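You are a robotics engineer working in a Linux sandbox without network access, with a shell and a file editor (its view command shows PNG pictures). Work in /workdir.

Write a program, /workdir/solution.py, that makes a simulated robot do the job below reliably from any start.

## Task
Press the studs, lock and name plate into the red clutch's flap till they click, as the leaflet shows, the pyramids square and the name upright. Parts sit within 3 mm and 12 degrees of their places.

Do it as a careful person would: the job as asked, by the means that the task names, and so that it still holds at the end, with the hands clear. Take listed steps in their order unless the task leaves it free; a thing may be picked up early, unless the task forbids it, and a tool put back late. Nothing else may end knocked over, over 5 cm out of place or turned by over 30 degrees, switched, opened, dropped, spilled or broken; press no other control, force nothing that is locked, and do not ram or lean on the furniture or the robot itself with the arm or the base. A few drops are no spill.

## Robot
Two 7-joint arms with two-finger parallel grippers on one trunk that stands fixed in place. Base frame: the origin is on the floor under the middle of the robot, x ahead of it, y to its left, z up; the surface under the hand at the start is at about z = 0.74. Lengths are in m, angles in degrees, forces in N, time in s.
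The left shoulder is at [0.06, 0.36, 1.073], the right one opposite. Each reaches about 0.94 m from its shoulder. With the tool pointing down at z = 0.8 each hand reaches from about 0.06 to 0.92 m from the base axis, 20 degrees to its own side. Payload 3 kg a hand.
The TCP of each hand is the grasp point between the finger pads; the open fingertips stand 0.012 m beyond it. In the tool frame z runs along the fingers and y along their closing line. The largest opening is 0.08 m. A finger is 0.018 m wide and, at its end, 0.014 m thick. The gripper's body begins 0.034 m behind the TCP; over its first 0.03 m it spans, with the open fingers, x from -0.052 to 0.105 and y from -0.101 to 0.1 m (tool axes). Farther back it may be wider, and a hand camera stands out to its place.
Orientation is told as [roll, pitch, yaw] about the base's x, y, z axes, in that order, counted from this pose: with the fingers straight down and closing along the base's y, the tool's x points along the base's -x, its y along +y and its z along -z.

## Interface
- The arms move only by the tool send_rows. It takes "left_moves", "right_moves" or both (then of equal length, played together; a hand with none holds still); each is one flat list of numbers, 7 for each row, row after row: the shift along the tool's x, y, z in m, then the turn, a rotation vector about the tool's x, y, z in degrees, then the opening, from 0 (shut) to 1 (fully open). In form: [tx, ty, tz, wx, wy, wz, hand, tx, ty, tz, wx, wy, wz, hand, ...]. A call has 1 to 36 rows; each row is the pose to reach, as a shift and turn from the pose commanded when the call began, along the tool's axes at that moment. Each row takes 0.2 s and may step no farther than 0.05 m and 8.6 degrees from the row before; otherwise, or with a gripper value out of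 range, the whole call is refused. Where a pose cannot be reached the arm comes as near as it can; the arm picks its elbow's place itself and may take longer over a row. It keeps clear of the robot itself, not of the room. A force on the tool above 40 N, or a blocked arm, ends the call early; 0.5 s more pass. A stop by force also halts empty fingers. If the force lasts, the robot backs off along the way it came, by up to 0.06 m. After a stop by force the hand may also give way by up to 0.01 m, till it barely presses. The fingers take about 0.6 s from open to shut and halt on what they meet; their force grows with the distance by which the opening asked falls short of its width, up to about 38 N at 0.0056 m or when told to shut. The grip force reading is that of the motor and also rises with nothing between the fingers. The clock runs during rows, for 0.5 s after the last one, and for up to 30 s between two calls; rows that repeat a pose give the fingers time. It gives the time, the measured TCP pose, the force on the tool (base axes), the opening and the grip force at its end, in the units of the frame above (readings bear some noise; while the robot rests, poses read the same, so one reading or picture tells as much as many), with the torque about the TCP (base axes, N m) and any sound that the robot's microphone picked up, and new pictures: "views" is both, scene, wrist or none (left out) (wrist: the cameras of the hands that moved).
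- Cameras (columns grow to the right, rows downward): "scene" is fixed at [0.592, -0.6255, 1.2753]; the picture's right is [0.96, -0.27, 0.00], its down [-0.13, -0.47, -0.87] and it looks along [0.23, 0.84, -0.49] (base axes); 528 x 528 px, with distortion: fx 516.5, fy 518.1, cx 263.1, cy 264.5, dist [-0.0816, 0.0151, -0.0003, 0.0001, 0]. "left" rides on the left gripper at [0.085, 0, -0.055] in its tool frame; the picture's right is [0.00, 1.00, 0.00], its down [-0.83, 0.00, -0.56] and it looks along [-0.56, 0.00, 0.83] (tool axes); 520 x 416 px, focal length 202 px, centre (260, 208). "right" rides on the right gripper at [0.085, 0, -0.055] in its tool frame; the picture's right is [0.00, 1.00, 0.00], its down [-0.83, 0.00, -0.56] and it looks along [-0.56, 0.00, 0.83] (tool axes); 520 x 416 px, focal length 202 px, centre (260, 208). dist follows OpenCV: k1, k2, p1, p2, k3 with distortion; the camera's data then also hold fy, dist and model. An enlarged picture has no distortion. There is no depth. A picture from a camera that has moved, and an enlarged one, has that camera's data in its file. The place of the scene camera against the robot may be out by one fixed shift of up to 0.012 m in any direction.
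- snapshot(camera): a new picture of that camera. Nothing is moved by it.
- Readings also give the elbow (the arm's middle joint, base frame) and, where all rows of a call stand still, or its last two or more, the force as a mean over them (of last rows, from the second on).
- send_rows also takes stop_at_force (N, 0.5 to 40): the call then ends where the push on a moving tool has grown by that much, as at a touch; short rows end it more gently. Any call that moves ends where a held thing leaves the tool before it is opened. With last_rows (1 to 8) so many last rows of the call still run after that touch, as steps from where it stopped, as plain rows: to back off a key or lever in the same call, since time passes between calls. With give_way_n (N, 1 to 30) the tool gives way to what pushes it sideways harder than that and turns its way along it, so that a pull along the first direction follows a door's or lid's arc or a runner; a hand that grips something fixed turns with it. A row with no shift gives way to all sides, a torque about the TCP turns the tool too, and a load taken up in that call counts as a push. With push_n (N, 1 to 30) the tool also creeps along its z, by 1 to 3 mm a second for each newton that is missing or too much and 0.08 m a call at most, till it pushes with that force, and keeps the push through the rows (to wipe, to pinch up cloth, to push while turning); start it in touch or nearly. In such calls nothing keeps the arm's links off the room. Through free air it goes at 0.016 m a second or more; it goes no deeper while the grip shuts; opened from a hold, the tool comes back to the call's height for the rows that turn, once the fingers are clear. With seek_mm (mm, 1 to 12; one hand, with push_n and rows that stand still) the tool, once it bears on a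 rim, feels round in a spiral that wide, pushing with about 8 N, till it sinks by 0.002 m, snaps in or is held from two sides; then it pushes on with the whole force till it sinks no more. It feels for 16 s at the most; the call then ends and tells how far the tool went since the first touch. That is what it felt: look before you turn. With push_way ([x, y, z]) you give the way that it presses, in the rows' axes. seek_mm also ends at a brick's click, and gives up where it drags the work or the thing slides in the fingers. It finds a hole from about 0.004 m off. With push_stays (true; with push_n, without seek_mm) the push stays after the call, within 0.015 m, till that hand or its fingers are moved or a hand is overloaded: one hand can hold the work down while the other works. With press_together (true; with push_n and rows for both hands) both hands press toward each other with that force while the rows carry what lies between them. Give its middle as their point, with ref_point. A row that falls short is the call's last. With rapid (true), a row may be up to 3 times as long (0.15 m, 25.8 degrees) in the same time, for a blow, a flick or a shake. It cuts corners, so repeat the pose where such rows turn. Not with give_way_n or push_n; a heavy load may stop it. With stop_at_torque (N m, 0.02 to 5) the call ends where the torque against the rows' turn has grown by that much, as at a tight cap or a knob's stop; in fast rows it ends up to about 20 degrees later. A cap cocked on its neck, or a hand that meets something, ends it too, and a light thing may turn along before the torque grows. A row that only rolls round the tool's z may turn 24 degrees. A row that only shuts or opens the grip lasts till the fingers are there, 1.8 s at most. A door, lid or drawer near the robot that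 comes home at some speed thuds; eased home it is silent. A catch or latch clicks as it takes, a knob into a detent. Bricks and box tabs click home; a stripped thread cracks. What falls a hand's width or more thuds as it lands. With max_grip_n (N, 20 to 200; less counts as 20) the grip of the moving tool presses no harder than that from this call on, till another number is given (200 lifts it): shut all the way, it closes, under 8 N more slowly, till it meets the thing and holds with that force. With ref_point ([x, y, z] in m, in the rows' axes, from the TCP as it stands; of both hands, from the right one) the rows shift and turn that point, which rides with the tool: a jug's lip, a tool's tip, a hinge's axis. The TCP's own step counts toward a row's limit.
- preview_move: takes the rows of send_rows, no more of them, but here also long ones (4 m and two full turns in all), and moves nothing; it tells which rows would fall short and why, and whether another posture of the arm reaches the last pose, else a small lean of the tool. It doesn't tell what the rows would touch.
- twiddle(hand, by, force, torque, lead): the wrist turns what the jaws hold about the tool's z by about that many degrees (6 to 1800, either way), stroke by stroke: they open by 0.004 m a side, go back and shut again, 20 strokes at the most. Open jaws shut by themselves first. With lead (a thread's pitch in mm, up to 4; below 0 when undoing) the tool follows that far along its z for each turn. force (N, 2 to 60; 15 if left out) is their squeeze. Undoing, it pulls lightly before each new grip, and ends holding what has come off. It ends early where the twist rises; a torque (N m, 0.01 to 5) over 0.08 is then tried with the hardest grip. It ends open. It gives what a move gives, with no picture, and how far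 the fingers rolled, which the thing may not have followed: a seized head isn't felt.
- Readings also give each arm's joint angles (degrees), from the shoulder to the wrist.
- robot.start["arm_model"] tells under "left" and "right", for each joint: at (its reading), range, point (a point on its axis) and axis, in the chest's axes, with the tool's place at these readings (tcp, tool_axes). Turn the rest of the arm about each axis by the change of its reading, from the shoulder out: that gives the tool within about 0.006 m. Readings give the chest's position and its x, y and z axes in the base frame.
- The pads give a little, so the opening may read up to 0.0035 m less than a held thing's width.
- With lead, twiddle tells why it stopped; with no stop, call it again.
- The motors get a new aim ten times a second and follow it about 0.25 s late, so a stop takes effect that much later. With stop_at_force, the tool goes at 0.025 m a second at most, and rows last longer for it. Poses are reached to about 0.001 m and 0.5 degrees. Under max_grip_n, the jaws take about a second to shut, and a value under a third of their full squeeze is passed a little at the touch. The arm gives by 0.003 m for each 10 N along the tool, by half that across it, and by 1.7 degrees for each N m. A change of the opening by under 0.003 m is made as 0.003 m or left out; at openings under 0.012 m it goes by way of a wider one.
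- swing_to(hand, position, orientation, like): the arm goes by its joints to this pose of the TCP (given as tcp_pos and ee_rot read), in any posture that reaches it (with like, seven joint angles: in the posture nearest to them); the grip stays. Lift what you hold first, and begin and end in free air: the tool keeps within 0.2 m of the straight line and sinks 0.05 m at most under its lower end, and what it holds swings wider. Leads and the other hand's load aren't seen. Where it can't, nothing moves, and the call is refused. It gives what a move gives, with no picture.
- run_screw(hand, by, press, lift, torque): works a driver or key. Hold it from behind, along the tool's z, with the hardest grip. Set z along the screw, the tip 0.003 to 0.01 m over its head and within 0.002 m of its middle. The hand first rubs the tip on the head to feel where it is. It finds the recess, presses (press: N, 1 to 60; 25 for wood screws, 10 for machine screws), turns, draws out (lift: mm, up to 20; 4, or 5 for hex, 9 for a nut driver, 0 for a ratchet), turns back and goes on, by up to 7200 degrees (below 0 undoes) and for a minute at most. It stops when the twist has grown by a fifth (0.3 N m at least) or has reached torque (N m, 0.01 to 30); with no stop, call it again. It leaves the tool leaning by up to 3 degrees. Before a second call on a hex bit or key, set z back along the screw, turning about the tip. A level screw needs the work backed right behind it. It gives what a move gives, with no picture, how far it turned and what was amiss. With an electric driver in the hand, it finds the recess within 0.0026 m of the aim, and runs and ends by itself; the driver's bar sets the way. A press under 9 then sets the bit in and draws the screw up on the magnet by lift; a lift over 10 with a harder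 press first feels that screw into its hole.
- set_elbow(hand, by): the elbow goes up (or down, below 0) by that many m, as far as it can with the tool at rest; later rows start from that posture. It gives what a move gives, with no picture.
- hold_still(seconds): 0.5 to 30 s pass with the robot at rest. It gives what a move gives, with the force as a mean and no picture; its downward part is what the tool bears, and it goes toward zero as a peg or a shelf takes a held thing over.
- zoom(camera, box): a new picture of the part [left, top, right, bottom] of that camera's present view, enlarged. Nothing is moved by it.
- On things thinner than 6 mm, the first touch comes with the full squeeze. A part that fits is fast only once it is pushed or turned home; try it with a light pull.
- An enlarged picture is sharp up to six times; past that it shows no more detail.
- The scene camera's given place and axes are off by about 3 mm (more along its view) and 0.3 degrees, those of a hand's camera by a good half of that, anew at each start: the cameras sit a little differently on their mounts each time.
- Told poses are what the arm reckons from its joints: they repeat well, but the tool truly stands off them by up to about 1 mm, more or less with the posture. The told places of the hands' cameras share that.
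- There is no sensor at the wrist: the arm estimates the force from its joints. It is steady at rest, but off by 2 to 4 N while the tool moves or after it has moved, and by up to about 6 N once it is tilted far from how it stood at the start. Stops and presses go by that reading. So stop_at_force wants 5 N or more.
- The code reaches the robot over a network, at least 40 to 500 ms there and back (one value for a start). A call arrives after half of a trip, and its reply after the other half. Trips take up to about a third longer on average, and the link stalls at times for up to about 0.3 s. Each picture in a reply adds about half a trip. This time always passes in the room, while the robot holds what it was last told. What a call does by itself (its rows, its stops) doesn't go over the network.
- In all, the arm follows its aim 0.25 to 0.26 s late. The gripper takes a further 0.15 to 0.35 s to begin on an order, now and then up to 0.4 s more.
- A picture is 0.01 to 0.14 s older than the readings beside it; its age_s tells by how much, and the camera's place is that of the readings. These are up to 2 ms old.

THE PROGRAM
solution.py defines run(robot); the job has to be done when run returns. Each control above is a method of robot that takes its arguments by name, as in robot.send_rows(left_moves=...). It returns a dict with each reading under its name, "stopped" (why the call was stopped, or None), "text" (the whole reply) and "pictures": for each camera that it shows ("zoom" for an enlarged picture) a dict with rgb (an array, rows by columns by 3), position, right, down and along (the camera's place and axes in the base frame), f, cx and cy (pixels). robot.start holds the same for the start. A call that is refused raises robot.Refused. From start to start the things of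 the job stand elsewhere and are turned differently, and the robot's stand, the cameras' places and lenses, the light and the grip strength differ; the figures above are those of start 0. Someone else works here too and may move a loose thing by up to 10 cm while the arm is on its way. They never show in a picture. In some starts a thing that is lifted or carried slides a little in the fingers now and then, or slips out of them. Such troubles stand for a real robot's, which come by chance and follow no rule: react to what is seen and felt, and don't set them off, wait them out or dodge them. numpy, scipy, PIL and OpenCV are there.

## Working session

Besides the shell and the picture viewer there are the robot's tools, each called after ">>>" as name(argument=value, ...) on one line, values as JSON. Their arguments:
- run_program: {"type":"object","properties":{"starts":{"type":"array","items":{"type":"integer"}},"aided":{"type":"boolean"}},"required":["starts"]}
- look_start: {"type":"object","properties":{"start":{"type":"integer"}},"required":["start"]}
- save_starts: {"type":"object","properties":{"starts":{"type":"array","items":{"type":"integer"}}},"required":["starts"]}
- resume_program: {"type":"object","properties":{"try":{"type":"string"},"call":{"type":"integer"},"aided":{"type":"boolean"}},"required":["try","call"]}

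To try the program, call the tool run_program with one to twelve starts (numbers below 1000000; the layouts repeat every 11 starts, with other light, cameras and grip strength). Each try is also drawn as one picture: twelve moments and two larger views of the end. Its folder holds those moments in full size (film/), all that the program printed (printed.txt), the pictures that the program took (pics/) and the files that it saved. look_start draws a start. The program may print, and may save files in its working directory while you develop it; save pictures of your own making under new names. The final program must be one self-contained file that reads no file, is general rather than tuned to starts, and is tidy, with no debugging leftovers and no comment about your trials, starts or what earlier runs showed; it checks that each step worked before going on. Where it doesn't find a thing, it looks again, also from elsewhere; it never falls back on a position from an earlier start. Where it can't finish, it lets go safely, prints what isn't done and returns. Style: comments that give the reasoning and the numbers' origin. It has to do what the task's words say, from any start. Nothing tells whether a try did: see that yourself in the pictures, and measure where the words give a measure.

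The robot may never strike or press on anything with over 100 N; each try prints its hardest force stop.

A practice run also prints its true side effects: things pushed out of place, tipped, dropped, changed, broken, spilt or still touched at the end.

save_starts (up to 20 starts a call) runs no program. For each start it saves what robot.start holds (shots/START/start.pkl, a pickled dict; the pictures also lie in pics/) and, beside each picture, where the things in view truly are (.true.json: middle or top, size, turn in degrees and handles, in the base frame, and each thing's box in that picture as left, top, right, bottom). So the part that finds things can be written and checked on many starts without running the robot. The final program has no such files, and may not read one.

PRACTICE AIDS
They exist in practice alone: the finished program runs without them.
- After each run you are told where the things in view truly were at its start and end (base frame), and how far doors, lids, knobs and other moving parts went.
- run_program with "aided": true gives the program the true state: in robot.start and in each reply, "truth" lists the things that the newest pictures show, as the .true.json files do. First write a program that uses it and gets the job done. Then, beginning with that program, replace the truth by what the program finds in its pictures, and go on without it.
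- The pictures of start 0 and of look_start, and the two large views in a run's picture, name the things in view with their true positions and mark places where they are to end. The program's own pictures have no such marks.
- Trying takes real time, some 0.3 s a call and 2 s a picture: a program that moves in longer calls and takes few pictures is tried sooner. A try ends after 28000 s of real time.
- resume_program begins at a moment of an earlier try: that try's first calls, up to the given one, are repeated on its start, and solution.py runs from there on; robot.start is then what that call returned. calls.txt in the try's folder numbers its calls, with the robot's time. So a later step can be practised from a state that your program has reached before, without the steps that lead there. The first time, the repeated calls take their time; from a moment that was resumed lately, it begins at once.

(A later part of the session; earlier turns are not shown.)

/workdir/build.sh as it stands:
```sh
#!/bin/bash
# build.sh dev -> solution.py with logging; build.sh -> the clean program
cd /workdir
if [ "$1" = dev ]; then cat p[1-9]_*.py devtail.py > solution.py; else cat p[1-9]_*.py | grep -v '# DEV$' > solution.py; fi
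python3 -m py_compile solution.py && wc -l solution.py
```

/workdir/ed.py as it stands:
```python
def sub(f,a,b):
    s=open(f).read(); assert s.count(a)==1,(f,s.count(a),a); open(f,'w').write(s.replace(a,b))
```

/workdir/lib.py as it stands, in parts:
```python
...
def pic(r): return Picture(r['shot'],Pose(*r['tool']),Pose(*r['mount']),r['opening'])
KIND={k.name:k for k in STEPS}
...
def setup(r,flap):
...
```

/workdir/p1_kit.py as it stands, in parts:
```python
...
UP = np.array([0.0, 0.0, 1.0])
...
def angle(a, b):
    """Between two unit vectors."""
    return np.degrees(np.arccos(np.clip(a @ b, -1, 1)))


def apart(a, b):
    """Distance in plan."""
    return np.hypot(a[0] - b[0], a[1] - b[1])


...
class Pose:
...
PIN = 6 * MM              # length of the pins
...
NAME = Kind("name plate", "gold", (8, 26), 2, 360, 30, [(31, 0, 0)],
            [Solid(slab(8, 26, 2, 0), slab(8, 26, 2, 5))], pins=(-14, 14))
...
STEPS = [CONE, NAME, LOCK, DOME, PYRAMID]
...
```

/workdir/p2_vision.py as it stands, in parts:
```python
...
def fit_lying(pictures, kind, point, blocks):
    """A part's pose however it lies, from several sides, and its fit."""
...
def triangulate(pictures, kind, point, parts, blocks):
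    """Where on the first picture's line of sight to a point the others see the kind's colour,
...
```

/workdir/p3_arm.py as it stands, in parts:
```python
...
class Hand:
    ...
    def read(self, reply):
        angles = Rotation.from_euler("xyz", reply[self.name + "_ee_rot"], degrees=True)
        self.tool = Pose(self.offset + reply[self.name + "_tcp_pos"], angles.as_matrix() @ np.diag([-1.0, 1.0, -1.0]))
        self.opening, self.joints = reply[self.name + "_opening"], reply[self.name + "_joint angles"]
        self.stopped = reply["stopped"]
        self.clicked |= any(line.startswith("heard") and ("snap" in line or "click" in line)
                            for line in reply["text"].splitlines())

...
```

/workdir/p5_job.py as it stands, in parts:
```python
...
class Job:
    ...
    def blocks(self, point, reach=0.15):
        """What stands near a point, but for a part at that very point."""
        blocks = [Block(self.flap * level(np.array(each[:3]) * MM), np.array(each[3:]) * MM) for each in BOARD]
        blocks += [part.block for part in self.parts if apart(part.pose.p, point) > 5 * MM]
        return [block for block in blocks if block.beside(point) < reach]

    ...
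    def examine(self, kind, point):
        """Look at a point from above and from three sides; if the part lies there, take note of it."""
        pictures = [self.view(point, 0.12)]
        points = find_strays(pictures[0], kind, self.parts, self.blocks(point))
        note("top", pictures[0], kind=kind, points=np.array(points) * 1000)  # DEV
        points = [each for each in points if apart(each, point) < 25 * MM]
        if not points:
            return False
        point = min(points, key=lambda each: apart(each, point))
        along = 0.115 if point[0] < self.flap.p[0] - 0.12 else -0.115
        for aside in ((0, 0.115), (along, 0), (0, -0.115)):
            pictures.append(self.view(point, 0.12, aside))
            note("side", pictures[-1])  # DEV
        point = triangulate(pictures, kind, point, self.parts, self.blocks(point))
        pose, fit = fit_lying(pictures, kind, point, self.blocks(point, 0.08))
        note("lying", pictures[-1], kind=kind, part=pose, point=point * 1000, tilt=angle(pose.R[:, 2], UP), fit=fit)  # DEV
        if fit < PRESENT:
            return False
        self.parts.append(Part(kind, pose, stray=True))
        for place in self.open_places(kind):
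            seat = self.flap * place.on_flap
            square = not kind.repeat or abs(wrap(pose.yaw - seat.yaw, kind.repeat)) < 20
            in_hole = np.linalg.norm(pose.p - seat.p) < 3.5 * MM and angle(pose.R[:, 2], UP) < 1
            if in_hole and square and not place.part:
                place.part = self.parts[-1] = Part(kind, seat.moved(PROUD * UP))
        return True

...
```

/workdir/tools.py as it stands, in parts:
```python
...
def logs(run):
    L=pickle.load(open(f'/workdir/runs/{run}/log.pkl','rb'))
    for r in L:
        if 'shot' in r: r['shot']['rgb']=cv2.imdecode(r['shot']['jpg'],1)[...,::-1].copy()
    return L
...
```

View /workdir/v/m.png

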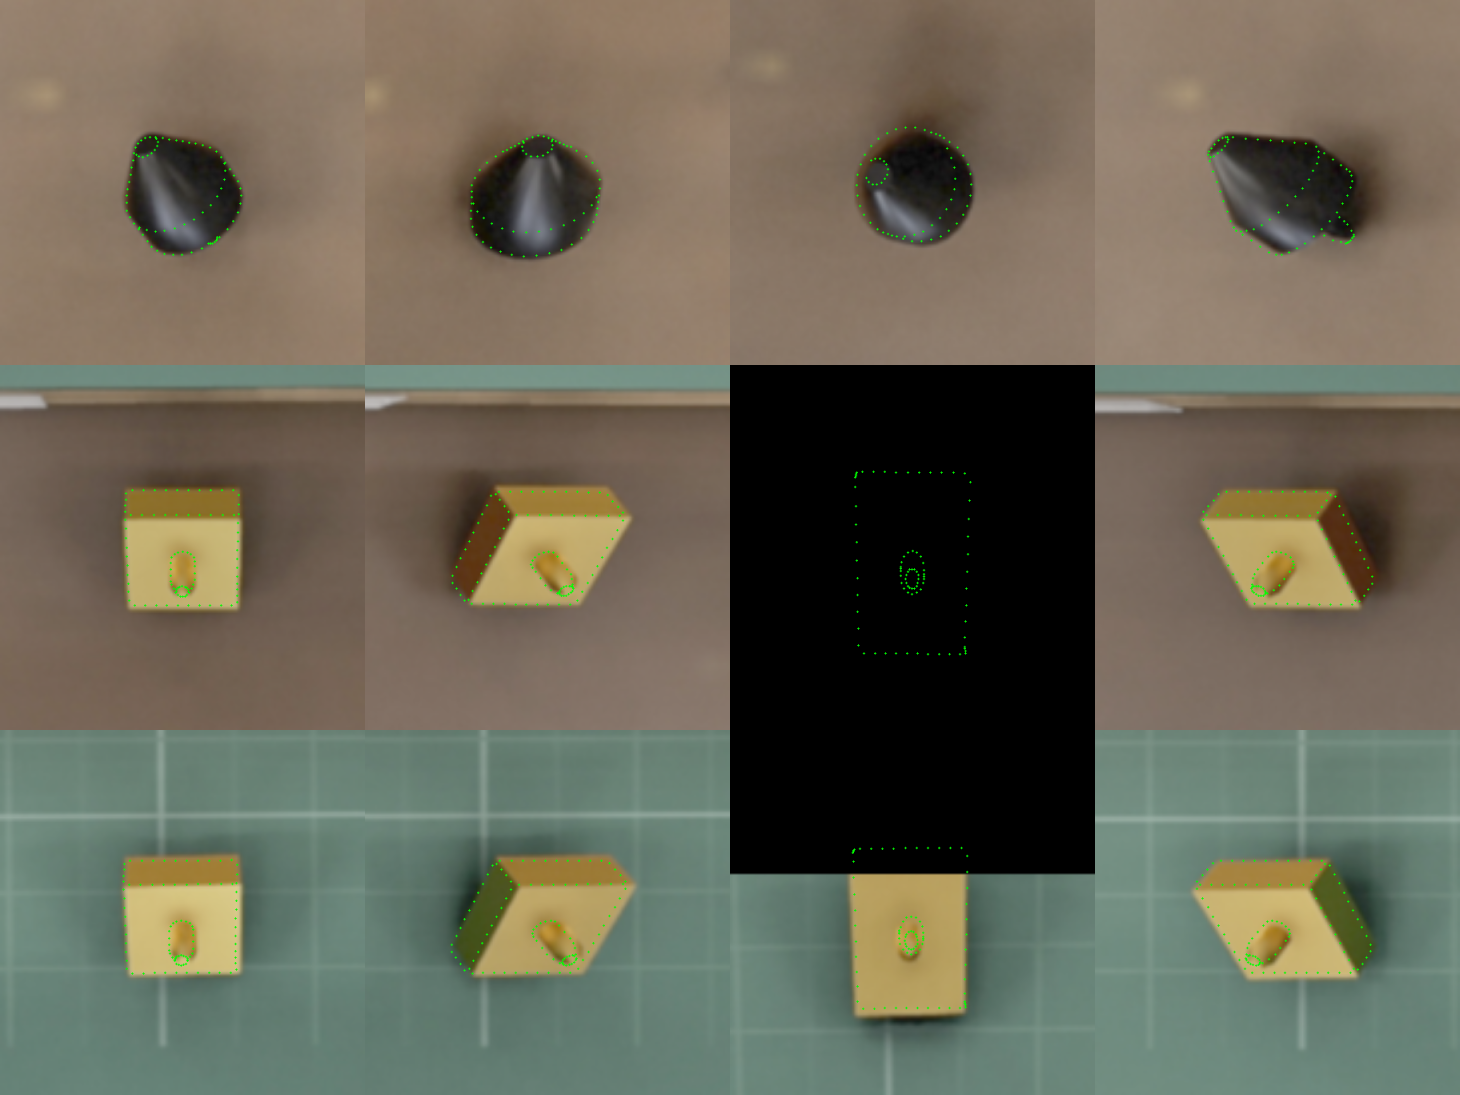

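```bash
cd /workdir && python3 - <<'E'
from ed import sub
sub('p5_job.py','''        along = 0.115 if point[0] < self.flap.p[0] - 0.12 else -0.115
''','''        along = 0.115 if point[0] < self.flap.p[0] - 0.08 else -0.1     # the far side, if in reach
''')
E
cat > t21.py <<'E'
exec(open('lib.py').read())
from multiprocessing import Pool
def one(run):
    L=logs(run); out=[]
    for i,r in enumerate(L):
        if r['tag']!='lying' or not r.get('truth') or r['fit']<.27: continue
        kind=KIND[r['kind']]
        if kind is NAME and i%3: continue
        P=[pic(x) for x in L[i-4:i]]; flap=Pose(*[x for x in L[:i] if x['tag']=='flap'][-1]['flap'])
        _,job,stray=setup(L[i-4],flap)
        T=[t for t in r['truth'] if t['name']==kind.name]
        if not T: continue
        t=min(T,key=lambda t:apart(t['centre'],r['part'][0]))
        job.parts=[p for p in job.parts if apart(p.pose.p,t['centre'])>.008]
        point=min(L[i-4]['points']/1000,key=lambda q:apart(q,r['part'][0]))
        point=triangulate(P,kind,point,job.parts,job.blocks(point))
        pose,fit=fit_lying(P,kind,point,job.blocks(point,.08))
        e=np.linalg.norm(np.array(t['centre'])-pose([0,0,(kind.height-PIN)/2]))*1000
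        out.append((kind.name,run,r['call'],t['tilt'],round(r['tilt']),round(angle(pose.R[:,2],UP)),round(e,1),round(fit,2)))
    return out
if __name__=='__main__':
    runs=[d.split('/')[1] for d in sorted(glob.glob('runs/03[01]_start*/log.pkl'))]
    R=sum(Pool(2).map(one,runs,1),[])
    for k in STEPS:
        X=[x for x in R if x[0]==k.name]
        print(k.name,len(X),'tilt err med',np.median([abs(x[3]-x[5]) for x in X]),'old',np.median([abs(x[3]-x[4]) for x in X]),'pos med',np.median([x[6] for x in X]),'minfit',min(x[7] for x in X))
        for x in X:
            if abs(x[3]-x[5])>12 or x[6]>3: print('   ',*x[1:])
E
OMP_NUM_THREADS=1 timeout 570 python3 t21.py
```

```text
(no output)
```

```bash
cd /workdir; (OMP_NUM_THREADS=1 OPENBLAS_NUM_THREADS=1 python3 t21.py > /tmp/t21.out 2>&1 &) ; ./build.sh
```

```text
1393 solution.py
```

>>> run_program(starts=[1001,1002,1003,1004,1005,1006,1007,1008,1009,1010,1011,1012])

```text
start 1001: the program ran to its end; ended at 397 s after 217 calls; force stops 0; side effects: none; picture: runs/032_start1001/film.png
truly, at the start (base frame, m): pyramid stud middle [0.771, 0.426, 0.767], turned -90.0 degrees; pyramid stud middle [0.771, 0.38, 0.767], turned -90.0 degrees; pyramid stud middle [0.771, 0.334, 0.767], turned -90.0 degrees; pyramid stud middle [0.771, 0.288, 0.767], turned -90.0 degrees; dome stud middle [0.771, -0.044, 0.767], turned -90.0 degrees; dome stud middle [0.771, -0.09, 0.767], turned -90.0 degrees; dome stud middle [0.771, -0.136, 0.767], turned -90.0 degrees; dome stud middle [0.771, -0.182, 0.767], turned -90.0 degrees; cone stud middle [0.851, 0.393, 0.768], turned -90.0 degrees; cone stud middle [0.851, 0.347, 0.768], turned -90.0 degrees; cone stud middle [0.851, 0.301, 0.768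], turned -90.0 degrees; turn lock middle [0.851, -0.067, 0.77], turned -90.0 degrees; name plate middle [0.851, -0.153, 0.764], turned -90.0 degrees; box clutch middle [0.786, 0.122, 0.771], turned -90.0 degrees
truly, at the end (base frame, m): pyramid stud middle [0.762, 0.202, 0.793], turned -89.0 degrees; pyramid stud middle [0.762, 0.042, 0.793], turned -90.0 degrees; pyramid stud middle [0.824, 0.042, 0.793], turned -90.0 degrees; pyramid stud middle [0.824, 0.202, 0.793], turned -90.0 degrees; dome stud middle [0.824, 0.169, 0.793], turned -39.0 degrees; dome stud middle [0.762, 0.169, 0.793], turned -20.0 degrees; dome stud middle [0.762, 0.075, 0.793], turned -40.0 degrees; dome stud middle [0.824, 0.075, 0.793], turned -36.0 degrees; cone stud middle [0.793, 0.186, 0.794], turned -105.0 degrees; cone stud middle [0.793, 0.059, 0.794], turned -111.0 degrees; cone stud middle [0.793, 0.122, 0.794], turned -103.0 degrees; turn lock middle [0.762, 0.122, 0.796], turned -90.0 degrees; name plate middle [0.824, 0.122, 0.79], turned -90.0 degrees; parcel scale switch middle [0.75, -0.604, 0.945], turned to -7.0 degrees (shut -7.0, open 7.0)
truly, parts that move: parcel scale switch turns from -7 (shut) to 7 (open) degrees: -7 at the start, -7 to -7 on the way, -7 at the end
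All parts have clicked home.

start 1002: the program ran to its end; ended at 390 s after 216 calls; force stops 0; side effects: none; picture: runs/032_start1002/film.png
truly, at the start (base frame, m): pyramid stud middle [0.771, 0.426, 0.767], turned -90.0 degrees; pyramid stud middle [0.771, 0.38, 0.767], turned -90.0 degrees; pyramid stud middle [0.771, 0.334, 0.767], turned -90.0 degrees; pyramid stud middle [0.771, 0.288, 0.767], turned -90.0 degrees; dome stud middle [0.771, -0.044, 0.767], turned -90.0 degrees; dome stud middle [0.771, -0.09, 0.767], turned -90.0 degrees; dome stud middle [0.771, -0.136, 0.767], turned -90.0 degrees; dome stud middle [0.771, -0.182, 0.767], turned -90.0 degrees; cone stud middle [0.851, 0.393, 0.768], turned -90.0 degrees; cone stud middle [0.851, 0.347, 0.768], turned -90.0 degrees; cone stud middle [0.851, 0.301, 0.768], turned -90.0 degrees; turn lock middle [0.851, -0.067, 0.77], turned -90.0 degrees; name plate middle [0.851, -0.153, 0.764], turned -90.0 degrees; box clutch middle [0.786, 0.122, 0.771], turned -90.0 degrees
truly, at the end (base frame, m): pyramid stud middle [0.762, 0.202, 0.793], turned -90.0 degrees; pyramid stud middle [0.763, 0.042, 0.793], turned -89.0 degrees; pyramid stud middle [0.825, 0.042, 0.793], turned -89.0 degrees; pyramid stud middle [0.824, 0.202, 0.793], turned -90.0 degrees; dome stud middle [0.825, 0.169, 0.793], turned -30.0 degrees; dome stud middle [0.763, 0.169, 0.793], turned -19.0 degrees; dome stud middle [0.763, 0.075, 0.793], turned -40.0 degrees; dome stud middle [0.825, 0.075, 0.793], turned -35.0 degrees; cone stud middle [0.793, 0.186, 0.794], turned -104.0 degrees; cone stud middle [0.794, 0.122, 0.794], turned -110.0 degrees; cone stud middle [0.794, 0.059, 0.794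], turned -102.0 degrees; turn lock middle [0.763, 0.122, 0.796], turned -90.0 degrees; name plate middle [0.825, 0.122, 0.79], turned -90.0 degrees; parcel scale switch middle [0.75, -0.604, 0.945], turned to -7.0 degrees (shut -7.0, open 7.0)
truly, parts that move: parcel scale switch turns from -7 (shut) to 7 (open) degrees: -7 at the start, -7 to -7 on the way, -7 at the end
All parts have clicked home.

start 1003: the program ran to its end; ended at 337 s after 169 calls; force stops 1, the hardest at 40 N; side effects: none; picture: runs/032_start1003/film.png
truly, at the start (base frame, m): pyramid stud middle [0.771, 0.326, 0.767], turned -90.0 degrees; pyramid stud middle [0.771, 0.28, 0.767], turned -90.0 degrees; pyramid stud middle [0.771, 0.234, 0.767], turned -90.0 degrees; pyramid stud middle [0.771, 0.188, 0.767], turned -90.0 degrees; dome stud middle [0.771, -0.144, 0.767], turned -90.0 degrees; dome stud middle [0.771, -0.19, 0.767], turned -90.0 degrees; dome stud middle [0.771, -0.236, 0.767], turned -90.0 degrees; dome stud middle [0.771, -0.282, 0.767], turned -90.0 degrees; cone stud middle [0.851, 0.293, 0.768], turned -90.0 degrees; cone stud middle [0.851, 0.247, 0.768], turned -90.0 degrees; cone stud middle [0.851, 0.201, 0.768], turned -90.0 degrees; turn lock middle [0.851, -0.167, 0.77], turned -90.0 degrees; name plate middle [0.851, -0.253, 0.764], turned -90.0 degrees; box clutch middle [0.786, 0.022, 0.771], turned -90.0 degrees; clutch board middle [0.826, 0.022, 0.752], turned -90.0 degrees
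truly, at the end (base frame, m): pyramid stud middle [0.771, 0.326, 0.767], turned -90.0 degrees; pyramid stud middle [0.771, 0.28, 0.767], turned -90.0 degrees; pyramid stud middle [0.771, 0.234, 0.767], turned -90.0 degrees; pyramid stud middle [0.771, 0.188, 0.767], turned -90.0 degrees; dome stud middle [0.771, -0.144, 0.767], turned -90.0 degrees; dome stud middle [0.771, -0.19, 0.767], turned -90.0 degrees; dome stud middle [0.771, -0.236, 0.767], turned -90.0 degrees; dome stud middle [0.771, -0.282, 0.767], turned -90.0 degrees; cone stud middle [0.794, -0.041, 0.794], turned -111.0 degrees; cone stud middle [0.793, 0.022, 0.794], turned -105.0 degrees; cone stud middle [0.793, 0.086, 0.794], turned -96.0 degrees; turn lock middle [0.851, -0.167, 0.77], turned -90.0 degrees; name plate middle [0.585, 0.023, 0.748], turned -52.0 degrees; parcel scale switch middle [0.75, -0.704, 0.945], turned to -7.0 degrees (shut -7.0, open 7.0)
truly, parts that move: parcel scale switch turns from -7 (shut) to 7 (open) degrees: -7 at the start, -7 to -7 on the way, -7 at the end
Trying again, as the part slipped out of the right hand.
Trying again, as the fingers met something on the way to the name plate.
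A name plate is nowhere to be seen.
Stopped, as not every name plate has clicked home.
Not done: 1 x name plate, 1 x turn lock, 4 x dome stud, 4 x pyramid stud.

start 1004: the program ran to its end; ended at 397 s after 202 calls; force stops 0; side effects: none; picture: runs/032_start1004/film.png
truly, at the start (base frame, m): pyramid stud middle [0.771, 0.276, 0.767], turned -90.0 degrees; pyramid stud middle [0.771, 0.23, 0.767], turned -90.0 degrees; pyramid stud middle [0.771, 0.184, 0.767], turned -90.0 degrees; pyramid stud middle [0.771, 0.138, 0.767], turned -90.0 degrees; dome stud middle [0.771, -0.194, 0.767], turned -90.0 degrees; dome stud middle [0.771, -0.24, 0.767], turned -90.0 degrees; dome stud middle [0.771, -0.286, 0.767], turned -90.0 degrees; dome stud middle [0.771, -0.332, 0.767], turned -90.0 degrees; cone stud middle [0.851, 0.243, 0.768], turned -90.0 degrees; cone stud middle [0.851, 0.197, 0.768], turned -90.0 degrees; cone stud middle [0.851, 0.151, 0.768], turned -90.0 degrees; turn lock middle [0.851, -0.217, 0.77], turned -90.0 degrees; name plate middle [0.851, -0.303, 0.764], turned -90.0 degrees; box clutch middle [0.786, -0.028, 0.771], turned -90.0 degrees; clutch board middle [0.826, -0.028, 0.752], turned -90.0 degrees
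truly, at the end (base frame, m): pyramid stud middle [0.823, -0.108, 0.793], turned -90.0 degrees; pyramid stud middle [0.761, -0.108, 0.793], turned -90.0 degrees; pyramid stud middle [0.761, 0.052, 0.793], turned -90.0 degrees; pyramid stud middle [0.823, 0.052, 0.793], turned -90.0 degrees; dome stud middle [0.761, 0.019, 0.793], turned -65.0 degrees; dome stud middle [0.761, -0.075, 0.793], turned -140.0 degrees; dome stud middle [0.823, -0.075, 0.793], turned -40.0 degrees; dome stud middle [0.823, 0.019, 0.793], turned -50.0 degrees; cone stud middle [0.792, -0.028, 0.794], turned -109.0 degrees; cone stud middle [0.792, 0.035, 0.794], turned -104.0 degrees; cone stud middle [0.792, -0.092, 0.794], turned -105.0 degrees; turn lock middle [0.761, -0.028, 0.796], turned -90.0 degrees; name plate middle [0.823, -0.028, 0.79], turned -90.0 degrees
All parts have clicked home.

start 1005: the program ran to its end; ended at 380 s after 203 calls; force stops 0; side effects: none; picture: runs/032_start1005/film.png
truly, at the start (base frame, m): pyramid stud middle [0.771, 0.276, 0.767], turned -90.0 degrees; pyramid stud middle [0.771, 0.23, 0.767], turned -90.0 degrees; pyramid stud middle [0.771, 0.184, 0.767], turned -90.0 degrees; pyramid stud middle [0.771, 0.138, 0.767], turned -90.0 degrees; dome stud middle [0.771, -0.194, 0.767], turned -90.0 degrees; dome stud middle [0.771, -0.24, 0.767], turned -90.0 degrees; dome stud middle [0.771, -0.286, 0.767], turned -90.0 degrees; dome stud middle [0.771, -0.332, 0.767], turned -90.0 degrees; cone stud middle [0.851, 0.243, 0.768], turned -90.0 degrees; cone stud middle [0.851, 0.197, 0.768], turned -90.0 degrees; cone stud middle [0.851, 0.151, 0.768], turned -90.0 degrees; turn lock middle [0.851, -0.217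, 0.77], turned -90.0 degrees; name plate middle [0.851, -0.303, 0.764], turned -90.0 degrees; box clutch middle [0.786, -0.028, 0.771], turned -90.0 degrees; clutch board middle [0.826, -0.028, 0.752], turned -90.0 degrees
truly, at the end (base frame, m): pyramid stud middle [0.826, -0.108, 0.793], turned -90.0 degrees; pyramid stud middle [0.764, -0.108, 0.793], turned -90.0 degrees; pyramid stud middle [0.763, 0.052, 0.793], turned -90.0 degrees; pyramid stud middle [0.825, 0.052, 0.793], turned -90.0 degrees; dome stud middle [0.763, 0.019, 0.793], turned -65.0 degrees; dome stud middle [0.763, -0.075, 0.793], turned -140.0 degrees; dome stud middle [0.825, -0.075, 0.793], turned -41.0 degrees; dome stud middle [0.825, 0.019, 0.793], turned -54.0 degrees; cone stud middle [0.794, -0.028, 0.794], turned -109.0 degrees; cone stud middle [0.794, 0.036, 0.794], turned -103.0 degrees; cone stud middle [0.794, -0.091, 0.794], turned -105.0 degrees; turn lock middle [0.763, -0.028, 0.796], turned -90.0 degrees; name plate middle [0.825, -0.028, 0.79], turned -90.0 degrees; parcel scale switch middle [0.75, -0.754, 0.945], turned to -7.0 degrees (shut -7.0, open 7.0)
truly, parts that move: parcel scale switch turns from -7 (shut) to 7 (open) degrees: -7 at the start, -7 to -7 on the way, -7 at the end
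All parts have clicked home.

start 1006: the program ran to its end; ended at 455 s after 218 calls; force stops 0; side effects: none; picture: runs/032_start1006/film.png
truly, at the start (base frame, m): pyramid stud middle [0.771, 0.326, 0.767], turned -90.0 degrees; pyramid stud middle [0.771, 0.28, 0.767], turned -90.0 degrees; pyramid stud middle [0.771, 0.234, 0.767], turned -90.0 degrees; pyramid stud middle [0.771, 0.188, 0.767], turned -90.0 degrees; dome stud middle [0.771, -0.144, 0.767], turned -90.0 degrees; dome stud middle [0.771, -0.19, 0.767], turned -90.0 degrees; dome stud middle [0.771, -0.236, 0.767], turned -90.0 degrees; dome stud middle [0.771, -0.282, 0.767], turned -90.0 degrees; cone stud middle [0.851, 0.293, 0.768], turned -90.0 degrees; cone stud middle [0.851, 0.247, 0.768], turned -90.0 degrees; cone stud middle [0.851, 0.201, 0.768], turned -90.0 degrees; turn lock middle [0.851, -0.167, 0.77], turned -90.0 degrees; name plate middle [0.851, -0.253, 0.764], turned -90.0 degrees; box clutch middle [0.786, 0.022, 0.771], turned -90.0 degrees; clutch board middle [0.826, 0.022, 0.752], turned -90.0 degrees
truly, at the end (base frame, m): pyramid stud middle [0.824, -0.057, 0.793], turned -90.0 degrees; pyramid stud middle [0.762, -0.057, 0.793], turned -90.0 degrees; pyramid stud middle [0.762, 0.103, 0.793], turned -90.0 degrees; pyramid stud middle [0.824, 0.103, 0.793], turned -91.0 degrees; dome stud middle [0.762, 0.07, 0.793], turned -65.0 degrees; dome stud middle [0.762, -0.024, 0.793], turned -46.0 degrees; dome stud middle [0.824, 0.07, 0.793], turned -55.0 degrees; dome stud middle [0.824, -0.024, 0.793], turned -42.0 degrees; cone stud middle [0.793, -0.041, 0.794], turned -112.0 degrees; cone stud middle [0.793, 0.023,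 0.794], turned -105.0 degrees; cone stud middle [0.793, 0.086, 0.794], turned -99.0 degrees; turn lock middle [0.762, 0.023, 0.796], turned -89.0 degrees; name plate middle [0.824, 0.023, 0.79], turned -90.0 degrees; parcel scale switch middle [0.75, -0.704, 0.945], turned to -7.0 degrees (shut -7.0, open 7.0)
truly, parts that move: parcel scale switch turns from -7 (shut) to 7 (open) degrees: -7 at the start, -7 to -7 on the way, -7 at the end
All parts have clicked home.

start 1007: the program ran to its end; ended at 1019 s after 508 calls; force stops 0; side effects: none; picture: runs/032_start1007/film.png
truly, at the start (base frame, m): pyramid stud middle [0.771, 0.426, 0.767], turned -90.0 degrees; pyramid stud middle [0.771, 0.38, 0.767], turned -90.0 degrees; pyramid stud middle [0.771, 0.334, 0.767], turned -90.0 degrees; pyramid stud middle [0.771, 0.288, 0.767], turned -90.0 degrees; dome stud middle [0.771, -0.044, 0.767], turned -90.0 degrees; dome stud middle [0.771, -0.09, 0.767], turned -90.0 degrees; dome stud middle [0.771, -0.136, 0.767], turned -90.0 degrees; dome stud middle [0.771, -0.182, 0.767], turned -90.0 degrees; cone stud middle [0.851, 0.393, 0.768], turned -90.0 degrees; cone stud middle [0.851, 0.347, 0.768], turned -90.0 degrees; cone stud middle [0.851, 0.301, 0.768], turned -90.0 degrees; turn lock middle [0.851, -0.067, 0.77], turned -90.0 degrees; name plate middle [0.851, -0.153, 0.764], turned -90.0 degrees; box clutch middle [0.786, 0.122, 0.771], turned -90.0 degrees; clutch board middle [0.826, 0.122, 0.752], turned -90.0 degrees
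truly, at the end (base frame, m): pyramid stud middle [0.771, 0.426, 0.767], turned -90.0 degrees; pyramid stud middle [0.771, 0.38, 0.767], turned -90.0 degrees; pyramid stud middle [0.771, 0.334, 0.767], turned -90.0 degrees; pyramid stud middle [0.771, 0.288, 0.767], turned -90.0 degrees; dome stud middle [0.771, -0.044, 0.767], turned -90.0 degrees; dome stud middle [0.771, -0.09, 0.767], turned -90.0 degrees; dome stud middle [0.771, -0.136, 0.767], turned -90.0 degrees; dome stud middle [0.771, -0.182, 0.767], turned -90.0 degrees; cone stud middle [0.793, 0.186, 0.794], turned -105.0 degrees; cone stud middle [0.793, 0.122, 0.794], turned 23.0 degrees; cone stud middle [0.793, 0.059, 0.794], turned -102.0 degrees; turn lock middle [0.586, 0.12, 0.75], turned 119.0 degrees; name plate middle [0.824, 0.122, 0.79], turned -90.0 degrees; parcel scale switch middle [0.75, -0.604, 0.945], turned to -7.0 degrees (shut -7.0, open 7.0)
truly, parts that move: parcel scale switch turns from -7 (shut) to 7 (open) degrees: -7 at the start, -7 to -7 on the way, -7 at the end
Trying again, as the part slipped out of the left hand.
Trying again, as the part slipped out of the right hand.
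Trying again, as the fingers did not close on the turn lock.
Trying again, as the fingers did not close on the turn lock.
Trying again, as the fingers did not close on the turn lock.
Trying again, as the fingers did not close on the turn lock.
Trying again, as the fingers did not close on the turn lock.
Trying again, as the fingers did not close on the turn lock.
Trying again, as the fingers did not close on the turn lock.
Trying again, as the fingers did not close on the turn lock.
Trying again, as the fingers did not close on the turn lock.
Trying again, as the fingers did not close on the turn lock.
Trying again, as the fingers did not close on the turn lock.
Trying again, as the fingers did not close on the turn lock.
Stopped, as not every turn lock has clicked home.
Not done: 1 x turn lock, 4 x dome stud, 4 x pyramid stud.

start 1008: the program ran to its end; ended at 459 s after 272 calls; force stops 0; side effects: none; picture: runs/032_start1008/film.png
truly, at the start (base frame, m): pyramid stud middle [0.771, 0.326, 0.767], turned -90.0 degrees; pyramid stud middle [0.771, 0.28, 0.767], turned -90.0 degrees; pyramid stud middle [0.771, 0.234, 0.767], turned -90.0 degrees; pyramid stud middle [0.771, 0.188, 0.767], turned -90.0 degrees; dome stud middle [0.771, -0.144, 0.767], turned -90.0 degrees; dome stud middle [0.771, -0.19, 0.767], turned -90.0 degrees; dome stud middle [0.771, -0.236, 0.767], turned -90.0 degrees; dome stud middle [0.771, -0.282, 0.767], turned -90.0 degrees; cone stud middle [0.851, 0.293, 0.768], turned -90.0 degrees; cone stud middle [0.851, 0.247, 0.768], turned -90.0 degrees; cone stud middle [0.851, 0.201, 0.768], turned -90.0 degrees; turn lock middle [0.851, -0.167, 0.77], turned -90.0 degrees; name plate middle [0.851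, -0.253, 0.764], turned -90.0 degrees; box clutch middle [0.786, 0.022, 0.771], turned -90.0 degrees; clutch board middle [0.826, 0.022, 0.752], turned -90.0 degrees
truly, at the end (base frame, m): pyramid stud middle [0.826, -0.058, 0.793], turned -90.0 degrees; pyramid stud middle [0.764, -0.058, 0.793], turned -90.0 degrees; pyramid stud middle [0.764, 0.102, 0.793], turned -90.0 degrees; pyramid stud middle [0.826, 0.102, 0.793], turned -90.0 degrees; dome stud middle [0.764, 0.069, 0.793], turned -66.0 degrees; dome stud middle [0.764, -0.025, 0.793], turned -45.0 degrees; dome stud middle [0.826, 0.069, 0.793], turned -56.0 degrees; dome stud middle [0.826, -0.025, 0.793], turned -41.0 degrees; cone stud middle [0.795, -0.042, 0.794], turned -110.0 degrees; cone stud middle [0.795, 0.022, 0.794], turned -20.0 degrees; cone stud middle [0.795, 0.085, 0.794], turned -100.0 degrees; turn lock middle [0.764, 0.022, 0.796], turned -90.0 degrees; name plate middle [0.826, 0.022, 0.79], turned -90.0 degrees; parcel scale switch middle [0.75, -0.704, 0.945], turned to -7.0 degrees (shut -7.0, open 7.0)
truly, parts that move: parcel scale switch turns from -7 (shut) to 7 (open) degrees: -7 at the start, -7 to -7 on the way, -7 at the end
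Trying again, as the part slipped out of the left hand.
All parts have clicked home.

start 1009: the program ran to its end; ended at 298 s after 147 calls; force stops 0; side effects: none; picture: runs/032_start1009/film.png
truly, at the start (base frame, m): pyramid stud middle [0.771, 0.326, 0.767], turned -90.0 degrees; pyramid stud middle [0.771, 0.28, 0.767], turned -90.0 degrees; pyramid stud middle [0.771, 0.234, 0.767], turned -90.0 degrees; pyramid stud middle [0.771, 0.188, 0.767], turned -90.0 degrees; dome stud middle [0.771, -0.144, 0.767], turned -90.0 degrees; dome stud middle [0.771, -0.19, 0.767], turned -90.0 degrees; dome stud middle [0.771, -0.236, 0.767], turned -90.0 degrees; dome stud middle [0.771, -0.282, 0.767], turned -90.0 degrees; cone stud middle [0.851, 0.293, 0.768], turned -90.0 degrees; cone stud middle [0.851, 0.247, 0.768], turned -90.0 degrees; cone stud middle [0.851, 0.201, 0.768], turned -90.0 degrees; turn lock middle [0.851, -0.167, 0.77], turned -90.0 degrees; name plate middle [0.851, -0.253, 0.764], turned -90.0 degrees
truly, at the end (base frame, m): pyramid stud middle [0.771, 0.326, 0.767], turned -90.0 degrees; pyramid stud middle [0.771, 0.28, 0.767], turned -90.0 degrees; pyramid stud middle [0.771, 0.234, 0.767], turned -90.0 degrees; pyramid stud middle [0.771, 0.188, 0.767], turned -90.0 degrees; dome stud middle [0.77, -0.144, 0.767], turned -91.0 degrees; dome stud middle [0.771, -0.19, 0.767], turned -90.0 degrees; dome stud middle [0.771, -0.236, 0.767], turned -90.0 degrees; dome stud middle [0.771, -0.282, 0.767], turned -90.0 degrees; cone stud middle [0.794, -0.041, 0.794], turned -112.0 degrees; cone stud middle [0.794, 0.022, 0.794], turned -103.0 degrees; cone stud middle [0.794, 0.086, 0.794], turned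 -99.0 degrees; turn lock middle [0.931, -0.162, 0.762], turned -86.0 degrees; name plate middle [0.825, 0.022, 0.79], turned -90.0 degrees
Trying again, as the part slipped out of the right hand.
Trying again, as the fingers met something on the way to the turn lock.
Trying again, as the fingers met something on the way to the turn lock.
The fingers can't get at the turn lock at [ 0.928 -0.162  0.761].
Stopped, as not every turn lock has clicked home.
Not done: 1 x turn lock, 4 x dome stud, 4 x pyramid stud.

start 1010: the program ran to its end; ended at 521 s after 261 calls; force stops 2, the hardest at 40 N; side effects: none; picture: runs/032_start1010/film.png
truly, at the start (base frame, m): pyramid stud middle [0.771, 0.326, 0.767], turned -90.0 degrees; pyramid stud middle [0.771, 0.28, 0.767], turned -90.0 degrees; pyramid stud middle [0.771, 0.234, 0.767], turned -90.0 degrees; pyramid stud middle [0.771, 0.188, 0.767], turned -90.0 degrees; dome stud middle [0.771, -0.144, 0.767], turned -90.0 degrees; dome stud middle [0.771, -0.19, 0.767], turned -90.0 degrees; dome stud middle [0.771, -0.236, 0.767], turned -90.0 degrees; dome stud middle [0.771, -0.282, 0.767], turned -90.0 degrees; cone stud middle [0.851, 0.293, 0.768], turned -90.0 degrees; cone stud middle [0.851, 0.247, 0.768], turned -90.0 degrees; cone stud middle [0.851, 0.201, 0.768], turned -90.0 degrees; turn lock middle [0.851, -0.167, 0.77], turned -90.0 degrees; name plate middle [0.851, -0.253, 0.764], turned -90.0 degrees; box clutch middle [0.786, 0.022, 0.771], turned -90.0 degrees
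truly, at the end (base frame, m): pyramid stud middle [0.824, -0.057, 0.793], turned -90.0 degrees; pyramid stud middle [0.762, -0.057, 0.793], turned -90.0 degrees; pyramid stud middle [0.762, 0.103, 0.793], turned -90.0 degrees; pyramid stud middle [0.824, 0.103, 0.793], turned -90.0 degrees; dome stud middle [0.762, 0.07, 0.793], turned -65.0 degrees; dome stud middle [0.762, -0.024, 0.793], turned -45.0 degrees; dome stud middle [0.824, 0.07, 0.793], turned -58.0 degrees; dome stud middle [0.824, -0.024, 0.793], turned -41.0 degrees; cone stud middle [0.793, -0.041, 0.794], turned -112.0 degrees; cone stud middle [0.793, 0.023, 0.794], turned -105.0 degrees; cone stud middle [0.793, 0.086, 0.794], turned -99.0 degrees; turn lock middle [0.762, 0.023, 0.796], turned -89.0 degrees; name plate middle [0.824, 0.023, 0.79], turned -90.0 degrees; parcel scale switch middle [0.75, -0.704, 0.945], turned to -7.0 degrees (shut -7.0, open 7.0)
truly, parts that move: parcel scale switch turns from -7 (shut) to 7 (open) degrees: -7 at the start, -7 to -7 on the way, -7 at the end
Trying again, as the part slipped out of the right hand.
Trying again, as the part slipped out of the left hand.
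All parts have clicked home.

start 1011: the program ran to its end; ended at 658 s after 304 calls; force stops 0; side effects: none; picture: runs/032_start1011/film.png
truly, at the start (base frame, m): pyramid stud middle [0.771, 0.326, 0.767], turned -90.0 degrees; pyramid stud middle [0.771, 0.28, 0.767], turned -90.0 degrees; pyramid stud middle [0.771, 0.234, 0.767], turned -90.0 degrees; pyramid stud middle [0.771, 0.188, 0.767], turned -90.0 degrees; dome stud middle [0.771, -0.144, 0.767], turned -90.0 degrees; dome stud middle [0.771, -0.19, 0.767], turned -90.0 degrees; dome stud middle [0.771, -0.236, 0.767], turned -90.0 degrees; dome stud middle [0.771, -0.282, 0.767], turned -90.0 degrees; cone stud middle [0.851, 0.293, 0.768], turned -90.0 degrees; cone stud middle [0.851, 0.247, 0.768], turned -90.0 degrees; cone stud middle [0.851, 0.201, 0.768], turned -90.0 degrees; turn lock middle [0.851, -0.167, 0.77], turned -90.0 degrees; name plate middle [0.851, -0.253, 0.764], turned -90.0 degrees; box clutch middle [0.786, 0.022, 0.771], turned -90.0 degrees; clutch board middle [0.826, 0.022, 0.752], turned -90.0 degrees
truly, at the end (base frame, m): pyramid stud middle [0.827, -0.058, 0.793], turned -90.0 degrees; pyramid stud middle [0.765, -0.058, 0.793], turned -90.0 degrees; pyramid stud middle [0.764, 0.102, 0.793], turned -90.0 degrees; pyramid stud middle [0.826, 0.102, 0.793], turned -90.0 degrees; dome stud middle [0.764, 0.069, 0.793], turned -65.0 degrees; dome stud middle [0.765, -0.025, 0.793], turned -45.0 degrees; dome stud middle [0.826, 0.069, 0.793], turned -54.0 degrees; dome stud middle [0.827, -0.025, 0.793], turned -41.0 degrees; cone stud middle [0.796, 0.022, 0.794], turned -170.0 degrees; cone stud middle [0.795, 0.086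, 0.794], turned -100.0 degrees; cone stud middle [0.796, -0.041, 0.794], turned -109.0 degrees; turn lock middle [0.765, 0.022, 0.796], turned 91.0 degrees; name plate middle [0.827, 0.022, 0.79], turned -90.0 degrees; parcel scale switch middle [0.75, -0.704, 0.945], turned to -7.0 degrees (shut -7.0, open 7.0)
truly, parts that move: parcel scale switch turns from -7 (shut) to 7 (open) degrees: -7 at the start, -7 to -7 on the way, -7 at the end
Trying again, as the part slipped out of the left hand.
Trying again, as the part slipped out of the right hand.
All parts have clicked home.

start 1012: the program ran to its end; ended at 434 s after 219 calls; force stops 1, the hardest at 40 N; side effects: none; picture: runs/032_start1012/film.png
truly, at the start (base frame, m): pyramid stud middle [0.771, 0.426, 0.767], turned -90.0 degrees; pyramid stud middle [0.771, 0.38, 0.767], turned -90.0 degrees; pyramid stud middle [0.771, 0.334, 0.767], turned -90.0 degrees; pyramid stud middle [0.771, 0.288, 0.767], turned -90.0 degrees; dome stud middle [0.771, -0.044, 0.767], turned -90.0 degrees; dome stud middle [0.771, -0.09, 0.767], turned -90.0 degrees; dome stud middle [0.771, -0.136, 0.767], turned -90.0 degrees; dome stud middle [0.771, -0.182, 0.767], turned -90.0 degrees; cone stud middle [0.851, 0.393, 0.768], turned -90.0 degrees; cone stud middle [0.851, 0.347, 0.768], turned -90.0 degrees; cone stud middle [0.851, 0.301, 0.768], turned -90.0 degrees; turn lock middle [0.851, -0.067, 0.77], turned -90.0 degrees; name plate middle [0.851, -0.153, 0.764], turned -90.0 degrees; box clutch middle [0.786, 0.122, 0.771], turned -90.0 degrees
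truly, at the end (base frame, m): pyramid stud middle [0.763, 0.202, 0.793], turned -90.0 degrees; pyramid stud middle [0.826, 0.042, 0.793], turned -90.0 degrees; pyramid stud middle [0.764, 0.042, 0.793], turned -90.0 degrees; pyramid stud middle [0.825, 0.202, 0.793], turned -90.0 degrees; dome stud middle [0.825, 0.169, 0.793], turned -31.0 degrees; dome stud middle [0.763, 0.169, 0.793], turned -20.0 degrees; dome stud middle [0.763, 0.075, 0.793], turned -40.0 degrees; dome stud middle [0.825, 0.075, 0.793], turned -35.0 degrees; cone stud middle [0.794, 0.185, 0.794], turned -105.0 degrees; cone stud middle [0.794, 0.122, 0.794], turned -110.0 degrees; cone stud middle [0.795, 0.058, 0.794], turned -102.0 degrees; turn lock middle [0.763, 0.122, 0.796], turned -90.0 degrees; name plate middle [0.825, 0.122, 0.79], turned -90.0 degrees; parcel scale switch middle [0.75, -0.604, 0.945], turned to -7.0 degrees (shut -7.0, open 7.0)
truly, parts that move: parcel scale switch turns from -7 (shut) to 7 (open) degrees: -7 at the start, -7 to -7 on the way, -7 at the end
All parts have clicked home.
```

```bash
cd /workdir && cp solution.py old/clean_032.py; cat /tmp/t21.out; ./build.sh dev
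```

```text
multiprocessing.pool.RemoteTraceback: 
"""
Traceback (most recent call last):
  File "/workdir/t21.py", line 9, in one
    P=[pic(x) for x in L[i-4:i]]; flap=Pose(*[x for x in L[:i] if x['tag']=='flap'][-1]['flap'])
       ~~~^^^
  File "<string>", line 16, in pic
KeyError: 'shot'
"""

The above exception was the direct cause of the following exception:

Traceback (most recent call last):
  File "/workdir/t21.py", line 23, in <module>
    R=sum(Pool(2).map(one,runs,1),[])
          ~~~~~~~~~~~^^^^^^^^^^^^
KeyError: 'shot'
1494 solution.py
```

>>> run_program(starts=[1003,1007,1009], aided=true)

```text
start 1003: the program ran to its end; ended at 361 s after 229 calls; force stops 0; side effects: none; picture: runs/033_start1003/film.png
truly, at the start (base frame, m): pyramid stud middle [0.771, 0.326, 0.767], turned -90.0 degrees; pyramid stud middle [0.771, 0.28, 0.767], turned -90.0 degrees; pyramid stud middle [0.771, 0.234, 0.767], turned -90.0 degrees; pyramid stud middle [0.771, 0.188, 0.767], turned -90.0 degrees; dome stud middle [0.771, -0.144, 0.767], turned -90.0 degrees; dome stud middle [0.771, -0.19, 0.767], turned -90.0 degrees; dome stud middle [0.771, -0.236, 0.767], turned -90.0 degrees; dome stud middle [0.771, -0.282, 0.767], turned -90.0 degrees; cone stud middle [0.851, 0.293, 0.768], turned -90.0 degrees; cone stud middle [0.851, 0.247, 0.768], turned -90.0 degrees; cone stud middle [0.851, 0.201, 0.768], turned -90.0 degrees; turn lock middle [0.851, -0.167, 0.77], turned -90.0 degrees; name plate middle [0.851, -0.253, 0.764], turned -90.0 degrees; box clutch middle [0.786, 0.022, 0.771], turned -90.0 degrees; clutch board middle [0.826, 0.022, 0.752], turned -90.0 degrees
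truly, at the end (base frame, m): pyramid stud middle [0.826, -0.058, 0.793], turned -89.0 degrees; pyramid stud middle [0.764, -0.058, 0.793], turned -90.0 degrees; pyramid stud middle [0.763, 0.102, 0.793], turned -90.0 degrees; pyramid stud middle [0.825, 0.102, 0.793], turned -90.0 degrees; dome stud middle [0.763, 0.069, 0.793], turned -65.0 degrees; dome stud middle [0.764, -0.025, 0.793], turned -45.0 degrees; dome stud middle [0.825, 0.069, 0.793], turned -58.0 degrees; dome stud middle [0.826, -0.025, 0.793], turned -40.0 degrees; cone stud middle [0.795, -0.042, 0.794], turned -113.0 degrees; cone stud middle [0.794, 0.022, 0.794], turned -104.0 degrees; cone stud middle [0.794, 0.085, 0.794], turned -98.0 degrees; turn lock middle [0.763, 0.022, 0.796], turned -89.0 degrees; name plate middle [0.825, 0.022, 0.79], turned -90.0 degrees; parcel scale switch middle [0.75, -0.704, 0.945], turned to -7.0 degrees (shut -7.0, open 7.0)
truly, parts that move: parcel scale switch turns from -7 (shut) to 7 (open) degrees: -7 at the start, -7 to -7 on the way, -7 at the end
All parts have clicked home.

start 1007: the program ran to its end; ended at 699 s after 352 calls; force stops 0; side effects: none; picture: runs/033_start1007/film.png
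truly, at the start (base frame, m): pyramid stud middle [0.771, 0.426, 0.767], turned -90.0 degrees; pyramid stud middle [0.771, 0.38, 0.767], turned -90.0 degrees; pyramid stud middle [0.771, 0.334, 0.767], turned -90.0 degrees; pyramid stud middle [0.771, 0.288, 0.767], turned -90.0 degrees; dome stud middle [0.771, -0.044, 0.767], turned -90.0 degrees; dome stud middle [0.771, -0.09, 0.767], turned -90.0 degrees; dome stud middle [0.771, -0.136, 0.767], turned -90.0 degrees; dome stud middle [0.771, -0.182, 0.767], turned -90.0 degrees; cone stud middle [0.851, 0.393, 0.768], turned -90.0 degrees; cone stud middle [0.851, 0.347, 0.768], turned -90.0 degrees; cone stud middle [0.851, 0.301, 0.768], turned -90.0 degrees; turn lock middle [0.851, -0.067, 0.77], turned -90.0 degrees; name plate middle [0.851, -0.153, 0.764], turned -90.0 degrees; box clutch middle [0.786, 0.122, 0.771], turned -90.0 degrees; clutch board middle [0.826, 0.122, 0.752], turned -90.0 degrees
truly, at the end (base frame, m): pyramid stud middle [0.825, 0.202, 0.793], turned -90.0 degrees; pyramid stud middle [0.763, 0.042, 0.793], turned -90.0 degrees; pyramid stud middle [0.825, 0.042, 0.793], turned -90.0 degrees; pyramid stud middle [0.763, 0.202, 0.793], turned -90.0 degrees; dome stud middle [0.825, 0.169, 0.793], turned -73.0 degrees; dome stud middle [0.763, 0.169, 0.793], turned 3.0 degrees; dome stud middle [0.763, 0.075, 0.793], turned -40.0 degrees; dome stud middle [0.825, 0.075, 0.793], turned -35.0 degrees; cone stud middle [0.794, 0.185, 0.794], turned -104.0 degrees; cone stud middle [0.794, 0.122, 0.794], turned -111.0 degrees; cone stud middle [0.794, 0.058, 0.794], turned -94.0 degrees; turn lock middle [0.763, 0.122, 0.796], turned -90.0 degrees; name plate middle [0.825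, 0.122, 0.79], turned -90.0 degrees; parcel scale switch middle [0.75, -0.604, 0.945], turned to -7.0 degrees (shut -7.0, open 7.0)
truly, parts that move: parcel scale switch turns from -7 (shut) to 7 (open) degrees: -7 at the start, -7 to -7 on the way, -7 at the end
Trying again, as the part slipped out of the right hand.
Trying again, as the fingers met something on the way to the name plate.
Trying again, as the fingers met something on the way to the name plate.
All parts have clicked home.

start 1009: the program ran to its end; ended at 356 s after 230 calls; force stops 0; side effects: none; picture: runs/033_start1009/film.png
truly, at the start (base frame, m): pyramid stud middle [0.771, 0.326, 0.767], turned -90.0 degrees; pyramid stud middle [0.771, 0.28, 0.767], turned -90.0 degrees; pyramid stud middle [0.771, 0.234, 0.767], turned -90.0 degrees; pyramid stud middle [0.771, 0.188, 0.767], turned -90.0 degrees; dome stud middle [0.771, -0.144, 0.767], turned -90.0 degrees; dome stud middle [0.771, -0.19, 0.767], turned -90.0 degrees; dome stud middle [0.771, -0.236, 0.767], turned -90.0 degrees; dome stud middle [0.771, -0.282, 0.767], turned -90.0 degrees; cone stud middle [0.851, 0.293, 0.768], turned -90.0 degrees; cone stud middle [0.851, 0.247, 0.768], turned -90.0 degrees; cone stud middle [0.851, 0.201, 0.768], turned -90.0 degrees; turn lock middle [0.851, -0.167, 0.77], turned -90.0 degrees; name plate middle [0.851, -0.253, 0.764], turned -90.0 degrees
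truly, at the end (base frame, m): pyramid stud middle [0.825, -0.058, 0.793], turned -90.0 degrees; pyramid stud middle [0.763, -0.058, 0.793], turned -90.0 degrees; pyramid stud middle [0.763, 0.102, 0.793], turned -90.0 degrees; pyramid stud middle [0.825, 0.102, 0.793], turned -89.0 degrees; dome stud middle [0.763, 0.069, 0.793], turned -65.0 degrees; dome stud middle [0.763, -0.025, 0.793], turned -46.0 degrees; dome stud middle [0.825, 0.069, 0.793], turned -54.0 degrees; dome stud middle [0.825, -0.025, 0.793], turned -42.0 degrees; cone stud middle [0.794, -0.042, 0.794], turned -110.0 degrees; cone stud middle [0.794, 0.022, 0.794], turned -105.0 degrees; cone stud middle [0.794, 0.085, 0.794], turned -99.0 degrees; turn lock middle [0.763, 0.022, 0.796], turned -91.0 degrees; name plate middle [0.825, 0.022, 0.79], turned -90.0 degrees
All parts have clicked home.
```

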